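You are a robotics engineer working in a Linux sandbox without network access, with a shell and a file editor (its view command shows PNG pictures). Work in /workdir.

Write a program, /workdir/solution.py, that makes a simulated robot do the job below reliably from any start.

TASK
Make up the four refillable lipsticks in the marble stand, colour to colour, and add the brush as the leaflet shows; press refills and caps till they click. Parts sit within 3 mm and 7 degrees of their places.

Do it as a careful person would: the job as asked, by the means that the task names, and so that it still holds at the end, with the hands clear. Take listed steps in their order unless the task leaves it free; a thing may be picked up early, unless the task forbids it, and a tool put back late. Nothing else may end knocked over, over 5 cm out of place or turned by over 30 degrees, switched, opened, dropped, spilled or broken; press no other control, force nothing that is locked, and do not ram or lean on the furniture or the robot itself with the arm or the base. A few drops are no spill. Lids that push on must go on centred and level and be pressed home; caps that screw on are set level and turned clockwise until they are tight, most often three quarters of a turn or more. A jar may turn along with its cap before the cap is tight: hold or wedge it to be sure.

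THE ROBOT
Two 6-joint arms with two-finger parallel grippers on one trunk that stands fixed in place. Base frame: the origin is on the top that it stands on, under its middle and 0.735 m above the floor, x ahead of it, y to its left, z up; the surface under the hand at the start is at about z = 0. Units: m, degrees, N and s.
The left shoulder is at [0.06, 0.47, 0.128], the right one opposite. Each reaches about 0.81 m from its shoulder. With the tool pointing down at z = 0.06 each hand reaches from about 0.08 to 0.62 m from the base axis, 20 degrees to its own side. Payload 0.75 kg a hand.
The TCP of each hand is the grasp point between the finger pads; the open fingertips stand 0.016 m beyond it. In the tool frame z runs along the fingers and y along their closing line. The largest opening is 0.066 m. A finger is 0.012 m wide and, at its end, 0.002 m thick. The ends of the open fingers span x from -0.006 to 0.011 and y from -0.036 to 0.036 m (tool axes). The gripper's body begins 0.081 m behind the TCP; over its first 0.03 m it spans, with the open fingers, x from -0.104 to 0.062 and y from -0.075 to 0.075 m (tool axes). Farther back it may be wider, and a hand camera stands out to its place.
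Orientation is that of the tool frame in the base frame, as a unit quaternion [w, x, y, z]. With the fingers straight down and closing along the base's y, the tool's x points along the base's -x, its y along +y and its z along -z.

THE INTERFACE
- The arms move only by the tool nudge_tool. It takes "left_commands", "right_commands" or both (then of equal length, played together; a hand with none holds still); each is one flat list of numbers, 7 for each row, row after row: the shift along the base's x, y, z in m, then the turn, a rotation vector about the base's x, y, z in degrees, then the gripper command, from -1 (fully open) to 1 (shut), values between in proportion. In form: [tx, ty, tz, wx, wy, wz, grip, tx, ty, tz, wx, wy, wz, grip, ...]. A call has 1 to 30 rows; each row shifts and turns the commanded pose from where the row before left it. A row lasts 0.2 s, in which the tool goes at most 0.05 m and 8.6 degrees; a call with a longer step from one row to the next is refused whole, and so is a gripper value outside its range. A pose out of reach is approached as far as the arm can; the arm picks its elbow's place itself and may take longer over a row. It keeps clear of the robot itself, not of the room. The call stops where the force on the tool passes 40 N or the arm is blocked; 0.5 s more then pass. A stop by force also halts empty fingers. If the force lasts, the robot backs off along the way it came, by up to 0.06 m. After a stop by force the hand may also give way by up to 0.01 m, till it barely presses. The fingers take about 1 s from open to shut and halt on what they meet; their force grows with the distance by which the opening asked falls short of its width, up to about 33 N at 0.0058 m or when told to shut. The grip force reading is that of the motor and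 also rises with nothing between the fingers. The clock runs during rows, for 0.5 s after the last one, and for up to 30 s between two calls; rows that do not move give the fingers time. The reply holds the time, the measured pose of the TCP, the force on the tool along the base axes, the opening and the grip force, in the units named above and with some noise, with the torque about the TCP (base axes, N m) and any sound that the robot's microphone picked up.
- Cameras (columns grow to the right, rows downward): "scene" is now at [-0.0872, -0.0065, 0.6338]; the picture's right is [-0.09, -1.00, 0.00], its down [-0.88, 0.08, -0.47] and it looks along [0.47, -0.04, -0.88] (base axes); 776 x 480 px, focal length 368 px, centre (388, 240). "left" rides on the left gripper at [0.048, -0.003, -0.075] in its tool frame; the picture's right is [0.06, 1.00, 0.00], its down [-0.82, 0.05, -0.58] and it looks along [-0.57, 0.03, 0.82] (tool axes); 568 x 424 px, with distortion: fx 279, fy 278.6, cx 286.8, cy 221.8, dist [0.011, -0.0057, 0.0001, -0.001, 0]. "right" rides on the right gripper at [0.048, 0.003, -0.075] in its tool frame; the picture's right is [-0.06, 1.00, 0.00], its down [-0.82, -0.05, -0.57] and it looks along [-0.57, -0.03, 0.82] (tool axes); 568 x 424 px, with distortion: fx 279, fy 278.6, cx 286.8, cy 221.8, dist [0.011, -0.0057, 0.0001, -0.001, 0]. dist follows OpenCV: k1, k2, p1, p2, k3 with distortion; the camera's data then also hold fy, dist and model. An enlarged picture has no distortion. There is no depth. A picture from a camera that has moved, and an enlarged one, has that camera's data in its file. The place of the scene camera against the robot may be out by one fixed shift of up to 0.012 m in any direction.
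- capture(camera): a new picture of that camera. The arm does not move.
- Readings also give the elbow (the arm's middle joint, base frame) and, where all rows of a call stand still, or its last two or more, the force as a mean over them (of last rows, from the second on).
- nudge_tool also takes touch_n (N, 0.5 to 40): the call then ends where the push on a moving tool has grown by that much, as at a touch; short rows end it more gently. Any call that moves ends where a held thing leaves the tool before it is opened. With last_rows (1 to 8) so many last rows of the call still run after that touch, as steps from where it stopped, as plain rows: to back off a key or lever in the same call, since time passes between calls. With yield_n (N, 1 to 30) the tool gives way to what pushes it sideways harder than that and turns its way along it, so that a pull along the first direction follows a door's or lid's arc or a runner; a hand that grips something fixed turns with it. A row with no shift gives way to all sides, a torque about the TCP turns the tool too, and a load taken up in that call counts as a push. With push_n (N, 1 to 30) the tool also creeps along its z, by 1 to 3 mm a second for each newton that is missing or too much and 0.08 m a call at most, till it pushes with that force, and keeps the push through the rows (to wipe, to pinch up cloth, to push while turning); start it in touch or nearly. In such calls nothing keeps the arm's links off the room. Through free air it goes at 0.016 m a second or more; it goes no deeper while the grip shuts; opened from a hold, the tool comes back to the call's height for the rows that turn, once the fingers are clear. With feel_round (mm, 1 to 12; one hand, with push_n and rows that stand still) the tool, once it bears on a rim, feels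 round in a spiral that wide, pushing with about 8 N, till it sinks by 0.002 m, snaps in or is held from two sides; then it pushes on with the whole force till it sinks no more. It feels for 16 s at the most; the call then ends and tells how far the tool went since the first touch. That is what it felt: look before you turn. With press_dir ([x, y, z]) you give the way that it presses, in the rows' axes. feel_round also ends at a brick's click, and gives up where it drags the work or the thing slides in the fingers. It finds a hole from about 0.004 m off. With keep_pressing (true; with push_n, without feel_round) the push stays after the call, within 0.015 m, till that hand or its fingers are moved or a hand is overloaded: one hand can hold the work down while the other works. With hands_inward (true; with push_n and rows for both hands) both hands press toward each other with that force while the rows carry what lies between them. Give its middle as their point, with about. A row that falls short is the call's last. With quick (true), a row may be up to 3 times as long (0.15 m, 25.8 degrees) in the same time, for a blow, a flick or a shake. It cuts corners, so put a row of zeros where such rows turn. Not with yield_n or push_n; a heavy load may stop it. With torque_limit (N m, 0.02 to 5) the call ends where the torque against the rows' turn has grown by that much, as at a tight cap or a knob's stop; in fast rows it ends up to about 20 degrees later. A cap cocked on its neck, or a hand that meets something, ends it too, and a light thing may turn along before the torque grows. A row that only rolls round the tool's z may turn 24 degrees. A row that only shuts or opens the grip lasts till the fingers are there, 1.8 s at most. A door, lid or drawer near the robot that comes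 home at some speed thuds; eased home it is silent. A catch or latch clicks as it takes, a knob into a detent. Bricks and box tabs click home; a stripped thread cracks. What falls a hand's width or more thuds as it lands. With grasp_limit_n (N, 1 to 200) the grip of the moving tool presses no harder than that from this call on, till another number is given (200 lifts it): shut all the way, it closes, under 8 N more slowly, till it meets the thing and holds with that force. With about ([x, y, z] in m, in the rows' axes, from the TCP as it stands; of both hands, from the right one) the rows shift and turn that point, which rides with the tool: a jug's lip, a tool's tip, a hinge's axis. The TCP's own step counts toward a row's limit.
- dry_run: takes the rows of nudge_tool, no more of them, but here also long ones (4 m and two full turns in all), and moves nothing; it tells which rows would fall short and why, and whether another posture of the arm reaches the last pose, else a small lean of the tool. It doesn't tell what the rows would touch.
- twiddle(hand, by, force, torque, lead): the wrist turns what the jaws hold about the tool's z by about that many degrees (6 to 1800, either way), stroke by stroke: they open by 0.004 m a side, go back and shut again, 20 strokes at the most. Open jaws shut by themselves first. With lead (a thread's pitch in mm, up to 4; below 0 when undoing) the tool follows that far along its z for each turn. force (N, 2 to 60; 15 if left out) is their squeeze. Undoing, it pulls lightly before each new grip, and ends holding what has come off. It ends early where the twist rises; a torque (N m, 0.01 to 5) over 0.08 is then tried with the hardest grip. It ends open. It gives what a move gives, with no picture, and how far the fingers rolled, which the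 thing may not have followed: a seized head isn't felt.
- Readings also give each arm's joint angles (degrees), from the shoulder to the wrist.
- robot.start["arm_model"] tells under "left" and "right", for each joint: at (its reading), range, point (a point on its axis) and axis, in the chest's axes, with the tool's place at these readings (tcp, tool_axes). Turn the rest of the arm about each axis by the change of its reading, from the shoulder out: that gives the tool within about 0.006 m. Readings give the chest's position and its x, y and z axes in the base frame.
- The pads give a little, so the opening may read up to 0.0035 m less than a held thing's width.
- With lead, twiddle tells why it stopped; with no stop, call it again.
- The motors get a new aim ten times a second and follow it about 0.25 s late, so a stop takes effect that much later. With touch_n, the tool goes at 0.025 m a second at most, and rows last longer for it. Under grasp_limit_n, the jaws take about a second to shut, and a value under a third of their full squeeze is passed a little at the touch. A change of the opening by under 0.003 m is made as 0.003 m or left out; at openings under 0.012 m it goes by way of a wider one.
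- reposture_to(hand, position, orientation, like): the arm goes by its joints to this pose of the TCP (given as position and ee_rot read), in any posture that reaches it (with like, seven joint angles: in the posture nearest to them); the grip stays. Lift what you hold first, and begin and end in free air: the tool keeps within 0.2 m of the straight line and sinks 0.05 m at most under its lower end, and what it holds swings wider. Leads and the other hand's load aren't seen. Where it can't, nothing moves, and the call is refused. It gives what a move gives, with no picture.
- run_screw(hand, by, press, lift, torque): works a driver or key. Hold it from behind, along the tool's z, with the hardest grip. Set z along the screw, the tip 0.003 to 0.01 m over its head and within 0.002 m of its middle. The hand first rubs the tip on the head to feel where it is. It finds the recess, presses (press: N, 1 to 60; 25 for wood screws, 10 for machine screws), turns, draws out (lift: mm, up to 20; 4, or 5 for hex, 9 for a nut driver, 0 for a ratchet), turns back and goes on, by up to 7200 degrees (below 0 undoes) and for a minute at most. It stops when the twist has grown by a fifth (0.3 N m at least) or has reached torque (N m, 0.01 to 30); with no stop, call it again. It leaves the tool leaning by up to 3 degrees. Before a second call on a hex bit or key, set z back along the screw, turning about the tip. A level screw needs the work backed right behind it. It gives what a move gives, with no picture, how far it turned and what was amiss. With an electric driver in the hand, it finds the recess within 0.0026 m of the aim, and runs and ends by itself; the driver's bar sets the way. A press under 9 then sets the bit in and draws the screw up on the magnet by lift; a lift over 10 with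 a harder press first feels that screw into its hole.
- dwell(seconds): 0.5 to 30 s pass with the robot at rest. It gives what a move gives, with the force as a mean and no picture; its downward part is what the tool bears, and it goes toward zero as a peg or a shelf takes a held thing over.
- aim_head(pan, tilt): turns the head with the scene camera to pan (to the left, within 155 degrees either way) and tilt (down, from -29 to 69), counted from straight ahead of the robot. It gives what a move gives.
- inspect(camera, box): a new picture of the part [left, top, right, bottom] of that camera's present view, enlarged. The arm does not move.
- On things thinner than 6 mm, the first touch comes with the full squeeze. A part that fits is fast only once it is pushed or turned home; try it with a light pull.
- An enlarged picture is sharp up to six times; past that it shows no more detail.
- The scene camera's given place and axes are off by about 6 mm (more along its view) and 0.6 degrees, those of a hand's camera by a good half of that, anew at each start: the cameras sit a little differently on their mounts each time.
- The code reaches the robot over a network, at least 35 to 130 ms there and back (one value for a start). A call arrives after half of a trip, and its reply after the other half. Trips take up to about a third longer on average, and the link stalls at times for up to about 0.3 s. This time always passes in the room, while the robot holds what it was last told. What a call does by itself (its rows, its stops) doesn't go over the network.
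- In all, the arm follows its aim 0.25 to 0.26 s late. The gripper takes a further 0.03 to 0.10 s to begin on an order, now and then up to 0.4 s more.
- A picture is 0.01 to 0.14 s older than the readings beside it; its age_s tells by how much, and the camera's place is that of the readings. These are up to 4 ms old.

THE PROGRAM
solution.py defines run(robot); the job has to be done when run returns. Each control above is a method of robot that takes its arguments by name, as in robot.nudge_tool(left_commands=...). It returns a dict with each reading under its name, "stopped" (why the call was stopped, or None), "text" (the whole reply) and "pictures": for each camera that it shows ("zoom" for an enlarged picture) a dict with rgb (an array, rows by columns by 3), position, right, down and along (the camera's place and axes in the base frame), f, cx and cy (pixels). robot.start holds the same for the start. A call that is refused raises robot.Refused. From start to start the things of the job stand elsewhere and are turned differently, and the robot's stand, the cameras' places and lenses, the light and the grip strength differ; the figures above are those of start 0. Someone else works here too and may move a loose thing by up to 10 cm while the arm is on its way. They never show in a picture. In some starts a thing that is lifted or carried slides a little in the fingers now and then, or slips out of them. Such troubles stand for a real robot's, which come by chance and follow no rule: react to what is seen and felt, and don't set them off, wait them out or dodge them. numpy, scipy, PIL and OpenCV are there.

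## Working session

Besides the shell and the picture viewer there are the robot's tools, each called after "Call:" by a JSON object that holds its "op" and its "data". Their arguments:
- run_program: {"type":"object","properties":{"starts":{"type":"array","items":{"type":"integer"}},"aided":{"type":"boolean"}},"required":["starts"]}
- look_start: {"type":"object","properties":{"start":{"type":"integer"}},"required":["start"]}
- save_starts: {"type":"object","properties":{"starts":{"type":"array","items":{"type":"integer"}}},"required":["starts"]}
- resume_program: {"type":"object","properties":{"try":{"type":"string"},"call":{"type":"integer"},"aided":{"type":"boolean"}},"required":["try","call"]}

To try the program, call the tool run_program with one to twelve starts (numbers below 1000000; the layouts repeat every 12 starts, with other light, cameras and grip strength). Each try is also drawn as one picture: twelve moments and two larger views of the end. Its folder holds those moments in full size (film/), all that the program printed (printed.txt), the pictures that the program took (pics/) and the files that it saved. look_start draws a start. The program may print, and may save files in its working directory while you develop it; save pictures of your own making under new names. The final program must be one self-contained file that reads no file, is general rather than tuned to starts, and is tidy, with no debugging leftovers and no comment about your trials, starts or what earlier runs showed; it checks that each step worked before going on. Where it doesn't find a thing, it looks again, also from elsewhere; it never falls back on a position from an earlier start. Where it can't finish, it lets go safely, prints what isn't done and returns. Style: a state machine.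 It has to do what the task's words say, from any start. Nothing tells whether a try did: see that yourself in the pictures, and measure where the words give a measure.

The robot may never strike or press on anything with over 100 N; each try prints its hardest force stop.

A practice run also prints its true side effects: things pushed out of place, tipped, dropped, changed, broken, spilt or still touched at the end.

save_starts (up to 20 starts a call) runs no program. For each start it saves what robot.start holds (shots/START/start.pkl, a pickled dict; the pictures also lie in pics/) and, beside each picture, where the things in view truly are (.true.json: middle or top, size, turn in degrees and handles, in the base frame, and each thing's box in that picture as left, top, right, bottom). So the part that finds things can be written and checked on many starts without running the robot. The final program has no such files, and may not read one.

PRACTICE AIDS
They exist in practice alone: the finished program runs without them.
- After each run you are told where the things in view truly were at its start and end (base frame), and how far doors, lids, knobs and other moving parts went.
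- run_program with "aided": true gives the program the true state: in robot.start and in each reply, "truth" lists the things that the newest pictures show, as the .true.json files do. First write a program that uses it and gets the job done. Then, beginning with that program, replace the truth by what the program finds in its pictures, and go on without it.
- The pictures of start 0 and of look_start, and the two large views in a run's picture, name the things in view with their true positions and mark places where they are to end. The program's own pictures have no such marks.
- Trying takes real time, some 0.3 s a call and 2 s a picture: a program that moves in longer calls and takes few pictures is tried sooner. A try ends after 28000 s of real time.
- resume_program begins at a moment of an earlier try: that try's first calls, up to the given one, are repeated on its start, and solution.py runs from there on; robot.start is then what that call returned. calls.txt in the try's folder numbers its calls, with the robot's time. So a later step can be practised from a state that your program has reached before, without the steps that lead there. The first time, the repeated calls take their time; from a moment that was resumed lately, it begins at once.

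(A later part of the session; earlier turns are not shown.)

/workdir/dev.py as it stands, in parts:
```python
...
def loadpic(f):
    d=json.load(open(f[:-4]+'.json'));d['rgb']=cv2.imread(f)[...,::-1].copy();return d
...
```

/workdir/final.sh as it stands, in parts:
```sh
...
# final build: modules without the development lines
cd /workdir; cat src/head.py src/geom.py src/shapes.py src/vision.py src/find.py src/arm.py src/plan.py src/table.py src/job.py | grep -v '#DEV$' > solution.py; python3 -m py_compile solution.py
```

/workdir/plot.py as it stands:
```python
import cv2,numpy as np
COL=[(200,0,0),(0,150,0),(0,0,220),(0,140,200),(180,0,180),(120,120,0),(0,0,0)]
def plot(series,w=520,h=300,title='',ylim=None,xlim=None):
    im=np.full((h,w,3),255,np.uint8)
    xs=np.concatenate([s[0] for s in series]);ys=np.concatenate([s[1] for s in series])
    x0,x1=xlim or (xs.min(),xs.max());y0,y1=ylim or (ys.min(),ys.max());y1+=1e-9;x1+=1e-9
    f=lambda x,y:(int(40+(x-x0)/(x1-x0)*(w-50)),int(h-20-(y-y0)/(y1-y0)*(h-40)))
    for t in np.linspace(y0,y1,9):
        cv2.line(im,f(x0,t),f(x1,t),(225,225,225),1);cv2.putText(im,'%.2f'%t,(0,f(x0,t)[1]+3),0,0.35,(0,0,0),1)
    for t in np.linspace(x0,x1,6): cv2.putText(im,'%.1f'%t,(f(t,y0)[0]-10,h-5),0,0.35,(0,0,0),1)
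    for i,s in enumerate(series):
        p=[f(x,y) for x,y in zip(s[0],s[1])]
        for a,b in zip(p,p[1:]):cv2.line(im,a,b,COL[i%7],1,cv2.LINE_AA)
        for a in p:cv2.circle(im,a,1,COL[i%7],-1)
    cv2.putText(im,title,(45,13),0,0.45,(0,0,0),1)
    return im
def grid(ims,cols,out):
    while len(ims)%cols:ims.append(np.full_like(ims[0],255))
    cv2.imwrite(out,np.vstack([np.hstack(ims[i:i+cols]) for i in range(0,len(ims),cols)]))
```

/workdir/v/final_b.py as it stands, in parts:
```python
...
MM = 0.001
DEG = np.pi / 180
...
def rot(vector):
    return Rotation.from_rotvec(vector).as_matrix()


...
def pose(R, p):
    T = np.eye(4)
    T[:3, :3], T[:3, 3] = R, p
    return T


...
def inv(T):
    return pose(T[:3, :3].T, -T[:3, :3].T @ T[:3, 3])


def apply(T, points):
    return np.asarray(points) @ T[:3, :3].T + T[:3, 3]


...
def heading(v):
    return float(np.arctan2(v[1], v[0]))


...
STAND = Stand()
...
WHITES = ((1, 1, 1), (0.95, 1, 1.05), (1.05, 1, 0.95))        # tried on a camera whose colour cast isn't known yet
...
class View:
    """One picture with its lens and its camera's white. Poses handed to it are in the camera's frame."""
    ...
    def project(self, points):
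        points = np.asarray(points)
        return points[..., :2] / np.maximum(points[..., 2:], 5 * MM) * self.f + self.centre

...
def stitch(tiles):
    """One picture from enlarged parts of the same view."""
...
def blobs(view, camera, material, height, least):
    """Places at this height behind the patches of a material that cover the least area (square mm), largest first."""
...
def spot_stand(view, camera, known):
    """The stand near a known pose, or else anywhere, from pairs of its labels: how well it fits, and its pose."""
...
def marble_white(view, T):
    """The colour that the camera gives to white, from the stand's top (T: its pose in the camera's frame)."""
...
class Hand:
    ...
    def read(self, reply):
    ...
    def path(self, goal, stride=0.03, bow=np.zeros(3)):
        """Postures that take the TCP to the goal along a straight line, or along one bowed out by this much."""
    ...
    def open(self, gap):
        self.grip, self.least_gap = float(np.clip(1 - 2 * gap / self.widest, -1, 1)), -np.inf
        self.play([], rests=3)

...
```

```bash
cd /workdir && sed -n 1,330p src/job.py
```

```text
# ---------------------------------------------------------------- the job

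class Job:
    """A state machine: each state is a method that returns the next one, or None at the end."""

    most_entries, most_upsets = 7, 20
    hardest_press = 33

    def __init__(self, robot):
        self.robot = robot
        self.table = Table([Hand(robot, name) for name in ("left", "right")])
        self.hand = self.part = None                          # the hand at work, and the part that it works on
        self.grip = None                                      # the tool's planned pose in the part's frame
        self.held = None                                      # the part's pose in the tool's frame, while it is held
        self.target = self.facing = None                      # the part's next pose, and the tool's orientation for it
        self.idle = 0.0                                       # the force reading with nothing touched
        self.head_white = WHITES[0]
        self.surveys = self.upsets = self.entries = self.inspections = 0
        self.felt = False

    def run(self):
        state = self.prepare
        while state:
            log(self, state.__name__)  #DEV
            try:
                state = state()
            except (Upset, self.robot.Refused) as upset:
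                log(self, 'UPSET', upset)  #DEV
                print(f"{state.__name__}: {upset}")
                self.upsets += 1
                state = self.recover if self.upsets < self.most_upsets + 3 else None
        self.report()

    def report(self):
        parts = self.table.parts
        left = [part.name for part in parts if not part.done]
        silent = [part.name for part in parts if part.done and part.kind.clicks and not part.clicked]
        if left:
            print("Not done: " + ", ".join(left))
        if silent:
            print("In place and pressed, but no click was heard: " + ", ".join(silent))
        if not left and not silent:
            print("All four lipsticks are made up and the brush is in place.")

    # ------------------------------------------------------------ moving

    def load(self):
        return None if self.held is None else apply(self.held, self.part.shape.hull)

    def travel(self, goal):
        """Rise over everything, and cross to above the goal by the roomiest way."""
        hand = self.hand
        up, over = self.table.raised(hand.tool, self.load()), self.table.raised(goal, self.load())
        if up[2, 3] > hand.tool[2, 3] + 3 * MM:
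            hand.move(up)
        solids, best = self.table.solids(), (np.inf, None)
        for bow in (0 * X, 0.04 * X, 0.04 * Z, -0.04 * X, 0.08 * X, 0.06 * (X + Z)):
            path = hand.path(over, bow=bow)
            cost = max(crowding(hand.chain.forward(q)[0], hand.gap, solids)
                       + shortfall(q[2], 20 * DEG, 35 * DEG) for q in path) + norm(bow)
            best = cheapest([best, (cost, path)])
            if cost < 0.15:
                break
        log(self, 'travel', 'cost %.2f' % best[0], bow)  #DEV
        hand.follow(best[1])

    def park(self):
        """Take the working hand to its side of the table, out of every camera's way."""
        if self.hand:
            self.travel(pose(DOWN, [0.24, 0.4 * np.sign(self.hand.chain.points[0, 1]), 0.22]))

    def take_up(self, hand):
        if hand is not self.hand:
            self.park()
            self.hand = hand

    def goal(self, height):
        """The tool's pose that holds the part upright over its socket, with its foot at this height."""
        R = swing(self.facing @ self.held[:3, 2], Z) @ self.facing
        return pose(R, self.part.place(self.table.stand, height)[:3, 3] - R @ self.held[:3, 3])

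    def foot(self):
        """The held part's foot, from the middle of its socket."""
        return apply(self.hand.tool, self.held[:3, 3]) - self.part.place(self.table.stand, 0)[:3, 3]

    def push(self, depth):
        """Ask the hand down by this much. Returns the force that it then meets."""
        hand = self.hand
        hand.sink(depth)
        self.idle = min(self.idle, hand.force[2])
        log(self, 'push', self.foot() / MM, hand.force, '%.1f' % (hand.force[2] - self.idle), 'lag %.1f' % (hand.lag / MM), hand.clicked)  #DEV
        return hand.force[2] - self.idle

    def let_go(self):
        self.hand.open(self.part.width + 10 * MM)
        self.held = None
        self.hand.move(self.hand.tool @ shift(-40 * MM * Z), stride=10 * MM)

    # ------------------------------------------------------------ looking

    def look(self, around=None, reach=None):
        """A picture from the working hand's camera: all of it, or the part within this reach of a place."""
        hand, box = self.hand, np.array([0, 0, 568, 424])
        if around is not None:
            middle = apply(inv(hand.camera), around)
            half = np.clip(reach * hand.lens.f / middle[2] / 212, 0.2, 1) * box[2:] / 2
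            centre = np.clip(hand.lens.project(middle), half, box[2:] - half)
            box = np.r_[centre - half, centre + half]
        view = hand.look([int(v) for v in box])
        view.hide(apply(hand.mount, hull) for hull in Fingers(hand.gap + 2 * MM).hulls)
        return view

    def see_stand(self, view, least=0.35):
        """Correct the hand's readings by the stand, or the stand's place if that has changed. Tells if it was found."""
        hand, table, fingers = self.hand, self.table, view.hidden
        view.hide(table.blockers(hand, hand.tool, hand.gap + 2 * MM, self.load()))
        T, score = find_stand(view, inv(hand.camera) @ table.stand, 40 * MM, 0.7 if hand.calibrated else 5)
        log(self, 'stand', '%.2f' % score, view=view, T=T)  #DEV
        view.hidden = fingers
        if score < least:
            return False
        seen, near = hand.camera @ T, apply(inv(table.stand), hand.tool[:3, 3]) * [1, 1, 0]
        if hand.calibrated and (norm((apply(seen, near) - apply(table.stand, near))[:2]) > 15 * MM
                                or angle(seen[:3, 0] * [1, 1, 0], table.stand[:3, 0]) > 7 * DEG):
            log(self, 'STAND MOVED', twist(seen, table.stand) / U)  #DEV
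            table.move_stand(seen)
        log(self, 'off', twist(table.stand @ inv(T) @ hand.mount, hand.tool) / U)  #DEV
        hand.locate(table.stand @ inv(T))
        return True

    def see_held(self, view, measured=False):
        """Measure how the part sits in the fingers, where it may have slid or swung, and tell if it was found. A hold
        that was measured before is kept unless another fits clearly better: a socket's rim can pass for the foot."""
        hand, shape = self.hand, self.part.shape
        before = hand.mount @ self.held
        share, T = find_held(view, shape, hand.mount, before)
        if measured:
            kept = view.fit(shape, before, (3, 2.5), trust(0.15, 0.1))[1]
            log(self, 'same', '%.2f %.2f' % (kept, share), twist(inv(hand.mount) @ T, self.held) / U)  #DEV
            if kept > max(share - (0.25 if self.part.is_brush else 0.12), 0.5):
                share, T = kept, before
        log(self, 'held', '%.2f' % share, twist(inv(hand.mount) @ T, self.held) / U, view=view, T=T)  #DEV
        if share > 0.4:
            self.held = inv(hand.mount) @ T
        return share > 0.4

    def see_seated(self, view, camera, part):
        """Whether the part stands in its seat."""
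        ground, home = view.ground, part.place(self.table.stand)
        view.ground = inv(camera) @ part.place(self.table.stand, 0 if part.below is None else KINDS["refill"].mouths[0])
        score, P = refine(view, camera, part.shape, home, 1.5, 3)
        log(self, 'check', part.name, '%.2f' % score, twist(P, home) / U, view=view, T=inv(camera) @ P)  #DEV
        view.ground = ground
        return score > 0.45 and part.at_home(P, self.table.stand)

    def see_loose(self, view, radius, least):
        """Follow the part to where the hand's camera shows it. Tells if it is there, and no other of its colour."""
        part, camera = self.part, self.hand.camera
        score, P = sight(view, camera, part.shape, part.guesses(), radius, 1.5 if part.lies else 5)
        log(self, 'part', '%.2f' % score, twist(P, part.pose) / U, view=view, T=inv(camera) @ P)  #DEV
        rivals = [other.shape for other in self.table.parts if other.marker == part.marker and other is not part
                  and not other.seated and score < 0.6 and part.tilt < 5 * DEG]
        if score < least or any(sight(view, camera, shape, [P], 15 * MM, 5)[0] > score + 0.12 for shape in rivals):
            return False
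        part.shift_to(P)
        return True

    def stranger_near(self, view, camera):
        """Whether a part that wasn't there before stands close to the wanted one."""
        self.table.erase(view, camera, 9 * MM, also=range(4))
        near = [norm((place - self.part.middle)[:2])
                for colour in range(4) for place in spots_of(view, camera, colour, 90)]
        if min(near + [1]) < 0.08: log(self, 'strangers', np.array(near) / MM)  #DEV
        return min(near + [1]) < 55 * MM

    def overview(self, attempt):
        """The table as the head's camera sees it, with that camera's pose corrected by the stand; None without it."""
        self.park()
        pan, tilt = ((0, 67), (12, 60), (-12, 69), (35, 62), (-35, 62))[attempt % 5]
        self.robot.aim_head(pan=pan, tilt=tilt)
        picture = stitch([self.robot.inspect(camera="scene", box=[left, top, left + 323, top + 200])["pictures"]["zoom"]
                          for top in (40, 238) for left in (66, 387)])
        share, stand = 0, None
        for white in dict.fromkeys([self.head_white, *WHITES]):
            if share < 0.6:
                view = View(picture, white)
                view.hide(apply(inv(view.given), part.hull) for part in self.table.parts if part.seated)
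                share, stand = likeliest([(share, stand), spot_stand(view, view.given, self.table.stand)])
        log(self, 'overview', stand is not None and np.r_[stand[:3, 3] / MM, heading(stand[:3, 0]) / DEG], '%.2f' % share)  #DEV
        if share < 0.4:
            return None, None
        self.table.move_stand(stand)
        self.head_white = marble_white(view, inv(view.given) @ stand)
        return View(picture, self.head_white), shift((STAND.height - stand[2, 3]) * Z) @ view.given

    def seek(self, view, camera, as_laid_out):
        """Look for the missing parts wherever colours are left over, either resting as they were laid out or in any
        way. The best fits go first."""
        table, found = self.table, []
        table.erase(view, camera, 1.5 * MM)
        for part in table.parts:
            for place in spots_of(view, camera, part.marker) if part.pose is None else []:
                if table.is_free(place):
                    floor = STAND.height if table.on_stand(place) else RESTS if as_laid_out and part.is_brush else FLOOR
                    ways = [np.eye(4)] if as_laid_out and not part.is_brush else attitudes(part.shape)
                    score, P = sight(view, camera, part.shape, laid(camera, part.shape, place, floor, ways),
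                                     0.35 * part.shape.length + 10 * MM, 1)
                    misses = sum(norm((place - empty)[:2]) < 0.03 for empty in part.empty_places)
                    found.append((score * 0.6 ** misses, P, part))
        for score, P, part in sorted(found, key=lambda fit: -fit[0]):
            if (score > (0.45 if as_laid_out else 0.2) and part.pose is None
                    and table.is_free(apply(P, part.shape.middle), 0.7 * part.shape.radius)):
                part.pose, part.unsure = levelled(P), self.surveys > 0 or not as_laid_out
                log(self, 'found', part.name, '%.2f' % score, part.middle / MM, P[:3, 2], as_laid_out)  #DEV

    # ------------------------------------------------------------ states

    def prepare(self):
        """Draw both hands back to their sides, and measure where their fingers are in their cameras."""
        for hand in self.table.hands:
            self.hand = hand
            hand.move(pose(DOWN, [0.22, hand.tool[1, 3], 0.24]))
            self.park()
            for turn in (0, 30, -30, 60):
                if turn:
                    hand.move(pose(rot(Z * turn * DEG) @ DOWN, hand.tool[:3, 3]))
                mount, share = find_fingers(hand.look((130, 100, 430, 324)), hand.mount, hand.gap)
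                log(self, 'fingers', '%.2f' % share, twist(mount, hand.mount) / U)  #DEV
                if share > 0.7:
                    hand.mount = mount
                    break
        return self.survey

    def survey(self):
        """Find the stand, the leaflet and every loose part with the head's camera."""
        table = self.table
        unchecked = [part for part in table.placed() if not part.seated and not part.unsure]
        for attempt in range(5):
            view, camera = self.overview(attempt + (0 if self.part else self.upsets % 3))
            if view is None:
                continue
            if table.easel is None:
                table.easel = spot_easel(view, camera)
            while unchecked:
                part = unchecked.pop()
                score, P = sight(view, camera, part.shape, part.guesses(), 15 * MM, 1)
                part.shift_to(P)
                if score < 0.45:
                    part.pose = None
                    log(self, 'gone', part.name, '%.2f' % score)  #DEV
            self.seek(view, camera, True)
            if self.surveys > 0 or attempt > 0:
                self.seek(view, camera, False)
            if len(table.placed()) == len(table.parts) or self.part and self.part.pose is not None:
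                break
        self.surveys += 1
        return self.finish if table.stand is None else self.choose

    def choose(self):
        """Take the next part of the leaflet's order, or a loose one that is in its way, and plan how to pick it up."""
        table = self.table
        if not all(hand.calibrated for hand in table.hands):
            return self.calibrate
        left = [part for part in table.parts if not part.done and part.tries < MOST_TRIES]
        ready = [part for part in left if part.below is None or part.below.done]
        if not ready:
            return self.inspect
        table.due = [part for part in ready if part.kind is ready[0].kind]
        part = self.part = next((part for part in left if part.in_the_way), ready[0])
        if part.pose is None:
            part.tries, part.in_the_way = part.tries + 2, False
            return self.survey
        if part.unsure:
            hand, self.target = table.best_lookout(part)
        else:
            part.tries, part.in_the_way = part.tries + 1, False
            cost, hand, self.grip = table.best_grip(part)
            log(self, 'plan', part.name, 'cost %.2f' % cost, hand and hand.name, hand and 'lean %.0f' % (angle(self.grip[:3, 2], -Z) / DEG))  #DEV
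            neighbour = cost > 9 and part.tries < MOST_TRIES - 5 and table.hindrance(part, cost)
            if neighbour:
                neighbour.in_the_way = True
                return self.choose
            if cost > HOPELESS:
                part.unsure, part.tries = True, part.tries + 1
                return self.choose
        self.take_up(hand)
        return self.examine if part.unsure else self.approach

    def calibrate(self):
        """Show the stand to a hand's camera, which tells where the hand truly is."""
        hand, stand = [hand for hand in self.table.hands if not hand.calibrated][-1], self.table.stand
        self.take_up(hand)
        for height in (0.1, 0.14, 0.08):
            self.travel(pose(rot(Z * np.pi / 2) @ stand[:3, :3] @ DOWN, stand[:3, 3] + height * Z))
            for white in WHITES:
                hand.white = white
                view = self.look()
                if self.see_stand(view, 0.45):
                    hand.white, hand.calibrated = marble_white(view, inv(hand.camera) @ stand), True
                    return self.choose
        raise Upset(f"the {hand.name} hand's camera doesn't find the stand")

    def examine(self):
        """Look down on the part with the hand's camera, to learn how it rests."""
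        hand, part, table = self.hand, self.part, self.table
        on_stand, shape = table.on_stand(part.middle), part.shape
        hand.open(hand.widest)
        self.travel(self.target)
        if on_stand:
            self.see_stand(self.look())
        view = self.look(part.middle, 0.5 * shape.length + 30 * MM)
        part.unsure, part.seated = False, on_stand and self.see_seated(view, hand.camera, part)
        if part.seated:
            part.seat(table.stand)
            return self.choose
        if on_stand:
            view.ground = inv(hand.camera) @ table.stand
        guesses = laid(hand.camera, shape, part.middle, STAND.height if on_stand else FLOOR, attitudes(shape))
        score, P = sight(view, hand.camera, shape, guesses, 25 * MM, 6)
        log(self, 'resting', part.name, '%.2f' % score, apply(P, shape.middle) / MM, P[:3, 2], (apply(P, shape.middle) - part.middle) / MM, view=view, T=inv(hand.camera) @ P)  #DEV
        if score < 0.6 or on_stand:
            score, P = likeliest([(score + 0.06, P), discern(view, hand.camera, shape, part.middle)])
            log(self, 'examined', part.name, '%.2f' % score, apply(P, shape.middle) / MM, P[:3, 2], (apply(P, shape.middle) - part.middle) / MM, view=view, T=inv(hand.camera) @ P)  #DEV
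        if score < 0.45:
            part.empty_places.append(part.middle)
            part.pose, part.tries = None, part.tries + 1
            return self.survey
        if part.at_home(P, table.stand):
```

```bash
cd /workdir && cat > z206.py <<'EOF'
from dev import *
d=sys.argv[1]
fs=sorted(glob.glob(d+'/pics/*_zoom.png'),key=lambda f:int(os.path.basename(f).split('_')[0]))
tiles=[loadpic(f) for f in fs]; tiles=[t for t in tiles if t['position'][2]>0.55]
for n in range(0,len(tiles)-3,4):
    P=stitch(tiles[n:n+4])
    if n==0: cv2.imwrite('v/p206.png',P['rgb'][...,::-1])
    for w in WHITES:
        v=View(P,w); sh,S=spot_stand(v,v.given,None)
        sp=[blobs(v,v.given,c,STAND.height,100) for c in range(4)]
        near=[[ (p[:2]/MM).round() for p in s if abs(p[1])<0.14 and p[0]<0.25] for s in sp]
        print(n//4,w,'%.2f'%sh,S[:3,3]/MM,'%.0f'%(heading(S[:3,0])/DEG),near)
P=stitch(tiles[:4]); v=View(P)
S=pose(rot(Z*-105*DEG),[0.158,-0.024,0.026])
px=v.project(apply(inv(v.given)@S,STAND.middle)); x,y=px.astype(int)
crop=P['rgb'][y-110:y+70,x-170:x+220,::-1]
rows=[crop]+[cv2.cvtColor(np.uint8(255*v.maps[c][y-110:y+70,x-170:x+220]),cv2.COLOR_GRAY2BGR) for c in range(4)]
cv2.imwrite('v/c206.png',np.vstack([cv2.resize(crop,None,fx=2,fy=2,interpolation=cv2.INTER_CUBIC),np.hstack(rows[1:3]),np.hstack(rows[3:5])]))
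EOF
python3 z206.py runs/031_start206
```

```text
0 (1, 1, 1) 0.22 [170.   233.42  50.43] -92 [[], [], [array([162.,  85.])], [array([122., -64.])]]
0 (0.95, 1, 1.05) 0.34 [130.73  85.77  41.87] 75 [[], [array([149.,  35.])], [array([162.,  86.])], [array([123., -63.])]]
0 (1.05, 1, 0.95) 0.22 [170.12 233.51  50.14] -92 [[], [], [array([162.,  84.])], []]
1 (1, 1, 1) 0.22 [178.26 155.33  57.89] 163 [[], [], [array([159.,  83.])], [array([120., -66.])]]
1 (0.95, 1, 1.05) 0.20 [189.62 150.13  45.78] 164 [[], [], [array([159.,  84.])], [array([121., -65.])]]
1 (1.05, 1, 0.95) 0.17 [ 65.93 225.    27.89] 91 [[], [], [array([159.,  83.])], []]
2 (1, 1, 1) 0.20 [189.48 166.79  35.35] 163 [[], [], [array([163.,  87.])], [array([124., -64.])]]
2 (0.95, 1, 1.05) 0.33 [131.95  86.29  43.03] 75 [[], [array([147.,  36.])], [array([163.,  87.])], [array([125., -62.])]]
2 (1.05, 1, 0.95) 0.16 [ 76.19 235.41   3.38] 93 [[], [], [array([163.,  86.])], []]
3 (1, 1, 1) 0.18 [187.6  152.86  49.97] 169 [[], [], [array([159.,  80.])], [array([120., -68.])]]
3 (0.95, 1, 1.05) 0.17 [112.19 224.35  39.73] 147 [[], [], [array([159.,  81.])], [array([120., -68.])]]
3 (1.05, 1, 0.95) 0.16 [ 71.81 228.93   1.86] 93 [[], [], [array([159.,  80.])], []]
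4 (1, 1, 1) 0.20 [185.64 161.32  49.56] 163 [[], [], [array([164.,  89.])], []]
4 (0.95, 1, 1.05) 0.19 [189.76 156.11  35.43] 158 [[], [], [array([164.,  89.])], [array([126., -60.])]]
4 (1.05, 1, 0.95) 0.19 [192.14 156.79  55.72] 169 [[], [], [array([164.,  88.])], []]
```

View /workdir/v/c206.png

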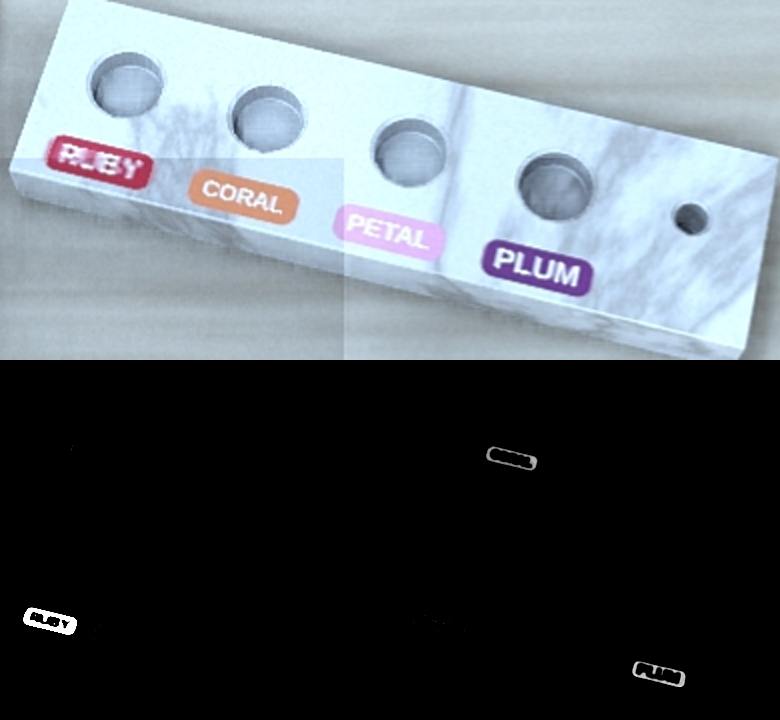

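```bash
cd /workdir && nproc && cat > wb4.py <<'EOF'
from dev import *
from multiprocessing import Pool
cv2.setNumThreads(1)
runs={}
for d in sorted(glob.glob('runs/0[123][0-9]_start*')):
    if int(d[5:8]) in (18,19,20,21,29,30,31): runs[int(d.split('start')[1])]=d
def mosaic(d):
    fs=sorted(glob.glob(d+'/pics/*_zoom.png'),key=lambda f:int(os.path.basename(f).split('_')[0]))[:12]
    tiles=[loadpic(f) for f in fs]
    return stitch([t for t in tiles if t['position'][2]>0.55][:4])
def one(a):
    k,d=a; P=mosaic(d); rgb=P['rgb']
    best=(0,None,None)
    for w in WHITES+((0.88,1,1.12),):
        if best[0]<0.6:
            v=View(P,w); sh,S=spot_stand(v,v.given,None)
            if sh>best[0]: best=(sh,S,w)
    T=inv(v.given)@best[1]; w=np.array(marble_white(v,T))
    c=rgb[::4,::4].reshape(-1,3)+1.0
    ok=c[(c.max(1)<250)]
    top=ok[ok.min(1)>=np.percentile(ok.min(1),90)]
    est=np.median(top/top.mean(1,keepdims=True),axis=0)
    med=np.median(c/c.mean(1,keepdims=True),axis=0)
    return k,best[0],best[2],w,est,med,T
if __name__=='__main__':
    with Pool(os.cpu_count()) as p: out=p.map(one,sorted(runs.items()))
    pickle.dump(out,open('whites.pkl','wb'))
    np.set_printoptions(precision=3)
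    for k,sh,w0,w,est,med,T in out: print(k,'%.2f'%sh,w0,w,'bright',est-w,'median',med-w)
EOF
time OMP_NUM_THREADS=1 python3 wb4.py
```

```text
2
0 0.82 (1, 1, 1) [1.005 1.008 0.988] bright [ 0.008  0.002 -0.012] median [ 0.048  0.009 -0.052]
1 0.82 (1, 1, 1) [1.012 0.995 0.993] bright [ 0.008  0.002 -0.012] median [ 0.051  0.005 -0.044]
2 0.80 (1, 1, 1) [0.978 1.005 1.017] bright [ 0.011  0.002 -0.012] median [ 0.052  0.008 -0.057]
3 0.81 (1, 1, 1) [1.009 0.997 0.994] bright [ 0.011  0.001 -0.014] median [ 0.057  0.005 -0.059]
4 0.72 (1, 1, 1) [0.978 1.002 1.02 ] bright [ 0.01   0.003 -0.013] median [ 0.013  0.006 -0.015]
5 0.76 (1, 1, 1) [1.025 1.004 0.971] bright [ 0.006  0.002 -0.009] median [ 0.058  0.006 -0.057]
6 0.81 (1, 1, 1) [1.006 1.003 0.991] bright [ 0.009  0.003 -0.012] median [ 0.061  0.007 -0.065]
7 0.77 (1, 1, 1) [1.041 0.998 0.961] bright [ 0.006  0.002 -0.01 ] median [ 0.05   0.005 -0.046]
8 0.83 (1, 1, 1) [1.019 1.    0.981] bright [ 0.008  0.002 -0.012] median [ 0.033  0.005 -0.027]
9 0.74 (1, 1, 1) [1.043 0.997 0.96 ] bright [ 0.008  0.001 -0.01 ] median [ 0.066  0.007 -0.069]
12 0.83 (1, 1, 1) [1.031 0.979 0.99 ] bright [ 0.01   0.002 -0.014] median [ 0.054 -0.001 -0.034]
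13 0.66 (1, 1, 1) [0.952 1.003 1.044] bright [ 0.013  0.004 -0.016] median [ 0.019  0.007 -0.019]
14 0.80 (0.95, 1, 1.05) [0.975 0.992 1.033] bright [ 0.009  0.002 -0.01 ] median [ 0.03   0.002 -0.023]
15 0.79 (0.95, 1, 1.05) [0.954 0.987 1.059] bright [ 0.017  0.003 -0.018] median [ 0.064  0.006 -0.071]
16 0.84 (1, 1, 1) [1.    1.007 0.993] bright [ 0.009  0.003 -0.014] median [ 0.025  0.007 -0.028]
17 0.79 (1, 1, 1) [1.032 0.991 0.977] bright [ 0.007  0.002 -0.011] median [ 0.047  0.    -0.031]
18 0.77 (1, 1, 1) [1.    0.994 1.006] bright [ 0.006  0.002 -0.009] median [ 0.054  0.005 -0.056]
19 0.81 (1, 1, 1) [0.994 1.002 1.004] bright [ 0.008  0.003 -0.011] median [ 0.053  0.006 -0.055]
20 0.64 (1, 1, 1) [1.064 1.    0.935] bright [ 0.008  0.003 -0.011] median [ 0.064  0.006 -0.064]
21 0.72 (1, 1, 1) [0.981 1.004 1.014] bright [ 0.004  0.005 -0.007] median [ 0.035  0.005 -0.028]
22 0.67 (1, 1, 1) [0.989 0.985 1.026] bright [ 0.004  0.003 -0.008] median [ 0.011  0.002 -0.01 ]
23 0.81 (0.95, 1, 1.05) [0.941 1.006 1.052] bright [ 0.013  0.004 -0.015] median [ 0.019  0.007 -0.02 ]
24 0.82 (1, 1, 1) [1.006 0.993 1.   ] bright [ 0.012  0.003 -0.015] median [ 0.059  0.005 -0.049]
25 0.83 (1, 1, 1) [1.019 0.99  0.991] bright [ 0.01   0.002 -0.013] median [ 0.038  0.003 -0.029]
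26 0.72 (1, 1, 1) [0.989 0.991 1.019] bright [ 0.008  0.003 -0.01 ] median [ 0.024  0.003 -0.018]
27 0.71 (1, 1, 1) [0.981 0.994 1.025] bright [ 0.011  0.003 -0.015] median [ 0.048  0.005 -0.04 ]
28 0.72 (1, 1, 1) [0.969 1.005 1.026] bright [ 0.011  0.003 -0.014] median [ 0.01   0.004 -0.012]
29 0.81 (1, 1, 1) [1.014 0.991 0.995] bright [ 0.009  0.003 -0.013] median [ 0.04   0.005 -0.031]
30 0.83 (1, 1, 1) [1.008 0.994 0.998] bright [ 0.007  0.003 -0.011] median [ 0.02   0.004 -0.015]
31 0.67 (1, 1, 1) [0.971 0.995 1.034] bright [ 0.007  0.003 -0.011] median [ 0.024  0.005 -0.021]
32 0.82 (1, 1, 1) [1.002 0.993 1.005] bright [ 0.009  0.002 -0.012] median [ 0.026  0.004 -0.019]
33 0.65 (1, 1, 1) [0.981 0.987 1.031] bright [ 0.01   0.003 -0.012] median [ 0.009  0.001 -0.008]
34 0.68 (1, 1, 1) [0.987 0.993 1.02 ] bright [ 0.008  0.003 -0.011] median [ 0.016  0.002 -0.014]
35 0.84 (1, 1, 1) [1.021 0.998 0.981] bright [ 0.007  0.002 -0.011] median [ 0.064  0.007 -0.068]
36 0.75 (0.95, 1, 1.05) [0.957 0.988 1.056] bright [ 0.011  0.003 -0.013] median [ 0.009  0.002 -0.01 ]
37 0.84 (1, 1, 1) [0.998 1.    1.002] bright [ 0.011  0.002 -0.014] median [ 0.022  0.002 -0.017]
38 0.84 (1, 1, 1) [1.014 0.997 0.989] bright [ 0.006  0.003 -0.01 ] median [ 0.017  0.003 -0.014]
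39 0.79 (1, 1, 1) [1.009 0.994 0.997] bright [ 0.009  0.002 -0.011] median [ 0.062  0.005 -0.064]
40 0.80 (1, 1, 1) [0.991 0.997 1.012] bright [ 0.009  0.003 -0.012] median [ 0.022  0.003 -0.019]
41 0.82 (1, 1, 1) [1.026 0.991 0.983] bright [ 0.006  0.001 -0.009] median [ 0.031  0.002 -0.02 ]
42 0.73 (1, 1, 1) [1.057 0.992 0.95 ] bright [ 0.007  0.003 -0.01 ] median [ 0.069  0.006 -0.072]
43 0.62 (1, 1, 1) [0.979 0.983 1.038] bright [ 0.006  0.003 -0.009] median [ 0.002 -0.002  0.004]
100 0.79 (1, 1, 1) [1.003 0.994 1.003] bright [ 0.01   0.003 -0.014] median [ 0.053  0.006 -0.055]
101 0.83 (1, 1, 1) [1.022 1.    0.978] bright [ 0.006  0.003 -0.011] median [ 0.041  0.007 -0.042]
102 0.79 (0.95, 1, 1.05) [0.958 0.991 1.051] bright [ 0.009  0.003 -0.012] median [ 0.014  0.004 -0.014]
103 0.74 (1, 1, 1) [1.046 1.003 0.952] bright [ 0.006  0.002 -0.009] median [ 0.058  0.006 -0.06 ]
104 0.76 (1, 1, 1) [1.007 0.989 1.005] bright [ 0.01   0.001 -0.011] median [ 0.046  0.002 -0.04 ]
105 0.80 (1, 1, 1) [0.989 1.    1.011] bright [ 0.011  0.002 -0.014] median [ 0.065  0.009 -0.072]
106 0.74 (1, 1, 1) [0.985 0.997 1.019] bright [ 0.009  0.002 -0.012] median [ 0.047  0.006 -0.048]
107 0.78 (1, 1, 1) [0.971 1.003 1.026] bright [ 0.013  0.002 -0.014] median [ 0.055  0.008 -0.06 ]
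108 0.84 (1, 1, 1) [1.022 0.998 0.98 ] bright [ 0.01   0.    -0.013] median [ 0.054  0.004 -0.054]
109 0.82 (1, 1, 1) [1.012 0.986 1.002] bright [ 0.008  0.002 -0.011] median [ 0.022  0.001 -0.015]
110 0.82 (1, 1, 1) [0.974 1.013 1.013] bright [ 0.008  0.003 -0.011] median [ 0.015  0.005 -0.014]
111 0.81 (1, 1, 1) [1.021 0.992 0.985] bright [ 0.01   0.001 -0.013] median [ 0.059  0.004 -0.059]
205 0.68 (1, 1, 1) [1.065 0.994 0.941] bright [ 0.007  0.002 -0.011] median [ 0.056  0.002 -0.044]
206 0.73 (0.88, 1, 1.12) [0.882 0.998 1.12 ] bright [ 0.047  0.013 -0.062] median [ 0.041  0.013 -0.06 ]
207 0.82 (1, 1, 1) [1.013 0.996 0.991] bright [ 0.009  0.002 -0.013] median [ 0.063  0.004 -0.067]
208 0.74 (1, 1, 1) [0.99  0.997 1.013] bright [ 0.01   0.003 -0.013] median [ 0.057  0.006 -0.062]
209 0.77 (1, 1, 1) [1.037 0.999 0.964] bright [ 0.006  0.003 -0.009] median [ 0.04   0.001 -0.03 ]
210 0.83 (1, 1, 1) [1.006 1.01  0.985] bright [ 0.006  0.003 -0.009] median [ 0.054  0.007 -0.058]
211 0.78 (1, 1, 1) [1.042 0.995 0.962] bright [ 0.006  0.003 -0.01 ] median [ 0.052  0.005 -0.051]
212 0.66 (1, 1, 1) [0.997 0.985 1.018] bright [ 0.009  0.002 -0.012] median [ 0.052  0.004 -0.054]
213 0.81 (1, 1, 1) [1.026 1.002 0.973] bright [ 0.007  0.002 -0.011] median [ 0.039  0.006 -0.038]
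214 0.83 (1, 1, 1) [1.032 0.988 0.98 ] bright [ 0.006  0.003 -0.01 ] median [ 0.024  0.001 -0.015]
215 0.78 (1, 1, 1) [1.042 0.992 0.965] bright [ 0.005  0.003 -0.009] median [ 0.018  0.004 -0.016]
real	1m21.739s
user	2m6.451s
sys	0m6.324s
```

```bash
cd /workdir && sed -n 330,570p src/job.py; grep -n "white" src/arm.py
```

```text
        if part.at_home(P, table.stand):
            part.seat(table.stand)
            return self.choose
        sunk = min(apply(P, shape.hull)[:, 2].min(), 0)
        part.pose, part.clicked, part.presses = shift(-sunk * Z) @ levelled(P), False, 0
        part.opening = part.width + (9 if part.lies else 18) * MM
        return self.choose

    def approach(self):
        """Close in on the part along the fingers, looking twice on the way."""
        hand, part = self.hand, self.part
        hand.open(part.opening)
        self.travel(part.pose @ self.grip @ FAR)
        for back, radius, least in ((FAR, 22 * MM, 0.4 if part.tries == 1 else 0.3), (NEAR, 7 * MM, 0.28)):
            hand.move(part.pose @ self.grip @ back, stride=15 * MM)
            view, before = self.look(), part.pose
            if not (self.see_stand(view) if part.seated else self.see_loose(view, radius, least)):
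                part.bad_poses.append(before @ self.grip)
                part.pose, part.unsure = (before, True) if part.seated else (None, False)
                return self.survey
            if back is FAR and part.tries == 1:
                found, part.pose = part.pose, before
                if self.stranger_near(view, shift(before[:3, 3] - found[:3, 3]) @ hand.camera):
                    return self.survey
                part.pose = found
        return self.grasp

    def grasp(self):
        """Put the fingers round the part, shut them, and feel that it is between them."""
        hand, part = self.hand, self.part
        goal = part.pose @ self.grip
        part.bad_poses.append(goal)
        hand.move(goal @ shift(-3 * MM * Z), stride=6 * MM)
        if hand.settle(goal, 1.5 * MM, 4) > 6 * MM:
            raise Upset("the fingers don't get round the part")
        log(self, 'at', twist(hand.tool, goal) / U)  #DEV
        self.idle, held = hand.force[2], inv(hand.tool) @ part.pose
        hand.shut()
        log(self, 'shut', '%.1f' % (hand.gap / MM), hand.reply[hand.name + '_gripper_force'])  #DEV
        if not -4 * MM < hand.gap - part.width < 2 * MM:
            raise Upset("the part is not between the fingers")
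        part.bad_poses.pop()
        held = pose(swing(held[:3, 2], held[:3, 2] * [1, 0, 1]) @ held[:3, :3], held[:3, 3] * [1, 0, 1])
        self.held, hand.least_gap = held @ spun(heading(held[1, :3]) / DEG - 90), part.shape.radius
        hand.clicked, self.entries = False, 0
        return self.press if part.seated else self.carry

    def carry(self):
        """Lift the part, see how it is held, and take it over its socket, or to bare table if that hold won't do."""
        hand, part = self.hand, self.part
        part.pose, part.seated = None, False
        hand.move(shift(12 * MM * Z) @ hand.tool, stride=6 * MM)
        hand.move(self.table.raised(hand.tool, self.load()))
        self.see_held(self.look())
        _, self.target, home = self.table.best_use(hand, part, self.held)
        self.facing = (self.target @ inv(self.held))[:3, :3]
        log(self, 'use', 'cost %.2f' % _, home)  #DEV
        if not home:
            return self.set_down
        self.travel(self.goal(part.kind.mouths[0] + 20 * MM))
        log(self, 'over', hand.q / DEG)  #DEV
        return self.align

    def align(self):
        """Bring the part's foot just over its seat, till a picture of both shows it there."""
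        hand, mouth = self.hand, self.part.kind.mouths[0]
        for _ in range(6):
            view = self.look()
            before = self.foot()  #DEV
            if not (self.see_held(view, measured=True) and self.see_stand(view)):
                return self.reconsider
            foot, tilt = self.foot(), angle(hand.tool[:3, :3] @ self.held[:3, 2], Z)
            log(self, 'foot', before / MM, foot / MM, 'tilt %.1f' % (tilt / DEG))  #DEV
            if norm(foot[:2]) < 3 * MM and foot[2] < mouth + 11 * MM and tilt < 2 * DEG:
                return self.aim
            if norm(foot[:2]) > 20 * MM or tilt > 7 * DEG:
                break
            hand.move(self.goal(mouth + 10 * MM), stride=10 * MM)
            hand.settle(self.goal(mouth + 7 * MM), 1.5 * MM, 2)
        return self.withdraw

    def aim(self):
        """Creep down to the seat's mouth, correcting sideways whenever the foot strays from over it."""
        hand, mouth, sinking = self.hand, self.part.kind.mouths[-1], False
        self.idle, self.felt = hand.force[2], False
        for step in range(24):
            foot = self.foot()
            above = foot[2] - mouth
            if norm(foot[:2]) > (0.9 + 0.03 * step + 0.06 * max(above / MM - 5, 0)) * MM and above > -MM:
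                hand.correct(self.goal(max(foot[2] - 3 * MM, mouth + 4 * MM)))
                log(self, 'corrected', self.foot() / MM)  #DEV
                sinking = False
            elif sinking and above < 2.5 * MM:
                break
            else:
                sinking = True
                if self.push(np.clip(above - 2 * MM, 1.5 * MM, 7 * MM)) > 8 and hand.lag > 3 * MM and above > 6 * MM:
                    return self.back_out
        return self.lower

    def lower(self):
        """Let the part down into its seat in short steps."""
        hand, kind = self.hand, self.part.kind
        for _ in range(20):
            left = self.foot()[2] - kind.home
            if left < 4 * MM or hand.clicked:
                return self.press
            inside = self.foot()[2] < kind.mouths[-1] - 4 * MM
            if self.push(np.clip(left - 2 * MM, 3 * MM, (6 if inside else 3.5) * MM)) > 9 or hand.lag > 12 * MM:
                break
        if self.foot()[2] < (kind.mouths[-1] + kind.home) / 2:
            return self.press
        log(self, 'BLOCKED')  #DEV
        return self.back_out if self.felt or self.part.is_brush else self.feel

    def feel(self):
        """The foot bears on a rim: feel round for the opening."""
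        hand, height = self.hand, self.foot()[2]
        hand.ease()
        hand.feel_round(9)
        self.felt = True
        log(self, 'felt', self.foot() / MM, hand.force)  #DEV
        return self.lower if self.foot()[2] < height - 1.5 * MM else self.back_out

    def back_out(self):
        """Draw the part out of its seat's mouth."""
        self.hand.ease()
        self.hand.move(shift((self.part.kind.mouths[0] + 10 * MM - self.foot()[2]) * Z) @ self.hand.tool, stride=5 * MM)
        return self.withdraw

    def withdraw(self):
        """Begin again from well above the stand, or lay the part aside in the end."""
        self.entries += 1
        return self.carry if self.entries < self.most_entries and self.upsets < self.most_upsets else self.lay_aside

    def reconsider(self):
        """The stand or the part wasn't made out: find the stand again with the head's camera, and come back."""
        self.part.bad_poses.append(self.target @ inv(self.held))
        self.overview(self.entries)
        return self.withdraw

    def press(self):
        """Press a refill or cap till it clicks; set a case or the brush on the bottom of its hole."""
        hand, part = self.hand, self.part
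        force = hand.force[2] - self.idle
        for _ in range(24):
            if (hand.clicked or force > (self.hardest_press if part.kind.clicks else 5) or hand.force[2] > 35
                    or self.foot()[2] < part.kind.home - 8 * MM):
                break
            force = self.push((3 if force < 25 else 2) * MM)
        log(self, 'pressed', part.name, '%.1f' % force, hand.clicked)  #DEV
        hand.ease()
        log(self, 'ease', self.foot() / MM, hand.force)  #DEV
        if part.below is not None and force < 5 and not hand.clicked:
            part.below.done, part.below.unsure = False, True
            return self.lay_aside
        return self.release

    def release(self):
        """Let go, draw back, and see that the part stands in its place."""
        hand, part = self.hand, self.part
        part.presses, part.clicked = part.presses + 1, hand.clicked
        part.seat(self.table.stand)
        self.let_go()
        view = self.look()
        self.see_stand(view)
        if not self.see_seated(view, hand.camera, part) and not part.clicked:
            part.done, part.unsure = False, True
        return self.choose

    def lay_aside(self):
        """Plan to put the part down on bare table, so as to take it up afresh."""
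        part, table = self.part, self.table
        self.hand.move(table.raised(self.hand.tool, self.load()), stride=10 * MM)
        poses = [shift(spot) @ spun(spin) @ way for spot in apply(table.stand, SPARE) for spin in range(0, 360, 30)
                 for way in resting(part.shape, *((90,) if part.is_brush else (0, 90, 120)))]
        self.target = table.best_drops(self.hand, part, self.held, poses)[0][1]
        part.pose, part.seated, part.tries = None, False, part.tries + 1
        return self.set_down

    def set_down(self):
        """Lower the part onto the table till it bears on it, and let go."""
        hand, part = self.hand, self.part
        self.travel(self.target @ inv(self.held))
        self.see_held(self.look())
        goal = self.target @ inv(self.held)
        part.bad_poses.append(goal)
        goal = shift(max(10 * MM, 30 * MM - apply(goal, GRIPPER)[:, 2].min()) * Z) @ goal
        hand.move(goal, stride=15 * MM)
        hand.settle(goal, 3 * MM, 2)
        self.idle = hand.force[2]
        for _ in range(12):
            if self.push(3 * MM) > 4 and hand.lag > 3 * MM:
                break
        hand.ease()
        part.bad_poses.pop()
        part.pose, part.unsure = self.target, True
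        self.let_go()
        return self.choose

    def recover(self):
        """After a bump or a slip: go on with the part if it is still held, else rise and look for it, first in its
        seat if it was lost over that. Before the first part, begin afresh."""
        hand, part = self.hand, self.part
        if part is None:
            self.table, self.surveys = Table(self.table.hands), 0
            return self.prepare
        if self.held is not None and hand.gap > hand.least_gap:
            return self.release if hand.clicked or part.seated else self.withdraw
        if self.held is not None:
            over_seat = norm(self.foot()[:2]) < 30 * MM
            part.pose, part.seated, part.done = part.place(self.table.stand) if over_seat else None, False, False
        self.held, hand.least_gap = None, -np.inf
        if hand.grip > 0.99 and hand.gap > MM:
            hand.open(hand.gap + 10 * MM)
        hand.move(hand.tool @ shift(-30 * MM * Z), stride=10 * MM)
        part.unsure = not part.done
        return self.survey if self.upsets < self.most_upsets else self.finish

    def inspect(self):
        """See from the head that the caps and the brush stand in their places; go back to any that doesn't."""
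        self.inspections += 1
        view, camera = self.overview(self.inspections - 1)
        doubtful = [part for part in self.table.parts[8:]
                    if part.done and not (view and self.see_seated(view, camera, part))]
        if not doubtful or self.inspections > 2:
            return self.finish
        for part in doubtful:
            part.done, part.unsure = False, True
        return self.choose

    def finish(self):
        self.park()


def run(robot):
    Job(robot).run()
78:        self.way, self.grip, self.white = np.zeros(6), -1.0, WHITES[0]
114:        self.view = View(self.robot.inspect(camera=self.name, box=list(box))["pictures"]["zoom"], self.white)
```

```bash
cd /workdir && python3 - <<'EOF'
import re
s=open('src/vision.py').read()
old=[l for l in s.split('\n') if l.startswith('WHITES')][0]
print(old)
new='''# colours of white, from bluish to yellowish, that are tried on a camera whose cast isn't known yet
WHITES = [(1 - cast, 1, 1 + cast) for cast in (0, 0.05, -0.05, 0.1, -0.1, 0.15, -0.15)]'''
open('src/vision.py','w').write(s.replace(old,new))
EOF
cat t4.py | head -60; sed -n 1,40p t.py; grep -n "def holds" -A22 src/plan.py; cat fin.py fin2.py
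```

```text
WHITES = ((1, 1, 1), (0.95, 1, 1.05), (1.05, 1, 0.95))        # tried on a camera whose colour cast isn't known yet
from t import *
J=setup(5);Tb=J.table;p=Tb.parts[6];h=Tb.hands[1];Tb.due=[p]
for q in Tb.parts[:6]: q.pose=q.place(Tb.stand);q.seated=q.done=True
R=rot(Z*np.arctan2(.85,-.5))@rot(Y*np.pi/2);p.pose=pose(R,np.array([.134,-.124,.0085])-R@p.shape.middle);p.opening=p.width+9*MM
for lean in (60,90):
  held=p.hold(lean,True)
  for spin in (0,180,22,-22,158,-158):
    T=p.pose@spun(spin)@inv(held)
    if T[2,2]>0: continue
    S=Tb.solids(p,-0.004*(spin%180>0))
    print(lean,spin,[(i,round(c,1)) for i,s in enumerate(S) if (c:=crowding(T,p.opening,[s]))>0.3],'far %.1f'%crowding(T@FAR,p.opening,S),'strain %.1f'%strain(h,T),'stand dist %.1f'%(S[4].distance(apply(T,np.vstack(Fingers(p.opening).wedges))).min()/MM))
  print('use',Tb.best_use(h,p,held)[::2])
from dev import *
NAMES={'case':'lipstick case','refill':'lipstick refill','cap':'refill case cap'}
class Fake:
    def __init__(s,k): s.start=pickle.load(open(f'shots/{k}/start.pkl','rb'))
def log(*a,**k): pass
import dev;dev.log=log
def setup(k):
    J=Job(Fake(k));tr=truth_of(k);Tb=J.table
    st=tr[0];Tb.move_stand(pose(rot(Z*st['yaw']*DEG),st['centre']))
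    e=[t for t in tr if 'leaflet' in t['name']][0];Re=rot(Z*(e['yaw']+90)*DEG);Tb.easel=pose(Re,np.r_[e['centre'][:2],0]-Re@X*0.0865)
    for p in Tb.parts:
        if p.name=='brush':
            t=[t for t in tr if 'brush' in t['name']][0];R=rot(Z*(t['yaw']-90)*DEG)@rot(Y*np.pi/2);p.pose=pose(R,t['centre']-R@p.shape.middle)
        else:
            t=[t for t in tr if t['name']==NAMES[p.name.split()[1]]][p.socket];p.pose=shift([*t['centre'][:2],0.004])
    return J
if __name__=='__main__':
  for k in map(int,sys.argv[1:]):
    J=setup(k);Tb=J.table;out=[];t0=time.time()
    for p in Tb.parts:
        Tb.due=[p];c,h,g=Tb.best_grip(p)
        if h is None: out.append(p.name+' FAIL');continue
        qp=h.chain.posture(p.pose@g)[0]/DEG;held=inv(g);held=held@spun(heading(held[1,:3])/DEG-90);p.pose=None
        c2,P,home=Tb.best_use(h,p,held);q=h.chain.posture(P@inv(held))[0]/DEG
        lean=np.arctan2(held[0,2],-held[2,2])/DEG
        out.append('%s%d %s l%.0f c%.1f%s'%(p.name.split()[-1][:3],p.socket,h.name[0],lean,c,'' if home else ' SPARE')+(' %s %s c2 %.1f'%(qp.round(),q.round(),c2) if p.is_brush else ''))
        p.pose=p.place(Tb.stand);p.seated=p.done=True
    print(k,'%.0fs'%(time.time()-t0),' | '.join(out))
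98:    def holds(self):
99-        """The holds that suit the way it rests, each with its cost."""
100-        tilt = self.tilt / DEG
101-        sideways = (55, 60, 90, -90) if self.is_brush else (43, 50, 60, -60, 75, -75, 90, -90)
102-        leans = ((0, -7, 7, -14, 14) if tilt < 25 else (0, -14, 14, -28, 28, 43) if tilt < 60
103-                 else sideways if tilt < 125 else (137, -137, 150, -150, 166, -166))
104-        for lean in leans:
105-            for shallow in (False, True)[:1 + (tilt >= 60 and self.shape.radius < 10 * MM)]:
106-                yield min((lean / 30) ** 2, 1 + abs(lean) / 100) + shallow, self.hold(lean, shallow)
107-
108-
109-class Solid:
110-    """A block that stands on the origin of its frame, with rounded upright edges; a cylinder if it has no sides."""
111-
112-    def __init__(self, T, height, rounding=0.0, half=(0, 0)):
113-        self.back, self.height, self.rounding, self.half = inv(T), height, rounding, half
114-
115-    def distance(self, points):
116-        p = apply(self.back, points)
117-        beyond = np.abs(p[..., :2]) - self.half
118-        side = np.linalg.norm(np.maximum(beyond, 0), axis=-1) + np.minimum(beyond.max(-1), 0) - self.rounding
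119-        up = np.maximum(-p[..., 2], p[..., 2] - self.height)
120-        return np.hypot(np.maximum(side, 0), np.maximum(up, 0)) + np.minimum(np.maximum(side, up), 0)
from dev import *
ims=[]
for d in sorted(glob.glob(f'runs/{sys.argv[1]}_start*')):
    files=sorted(glob.glob(d+'/pics/*_zoom.png'),key=lambda f:int(os.path.basename(f).split('_')[0]))
    P=stitch([loadpic(f) for f in files[-4:]]); v=View(P)
    c=v.project(apply(inv(v.given),np.array([0.155,-0.025,0.05]))).astype(int)
    im=P['rgb'][c[1]-130:c[1]+130,c[0]-195:c[0]+195,::-1].copy()
    cv2.putText(im,d.split('start')[1],(3,20),0,0.6,(255,0,0),2,cv2.LINE_AA); ims.append(im)
grid(ims,4,'v/m.png')
from dev import *
ims=[]
for d in sorted(glob.glob(f'runs/{sys.argv[1]}_start*')):
    files=sorted(glob.glob(d+'/pics/*_zoom.png'),key=lambda f:int(os.path.basename(f).split('_')[0]))
    J=[json.load(open(f[:-4]+'.json')) for f in files]
    code=''.join('H' if j['position'][2]>0.55 else 'L' if j['position'][1]>0.14 else 'R' if j['position'][1]<-0.17 else 's' for j in J)
    print(d[-3:],code)
    import re
    m=[m for m in re.finditer('s[H]*LL',code) if code[10:m.start()].count('R')>=8][0]
    im=cv2.resize(cv2.imread(files[m.start()]),(390,291),interpolation=cv2.INTER_AREA)
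    cv2.putText(im,d.split('start')[1],(3,285),0,0.6,(0,255,255),2,cv2.LINE_AA); ims.append(im)
grid(ims,4,'v/m.png')
```

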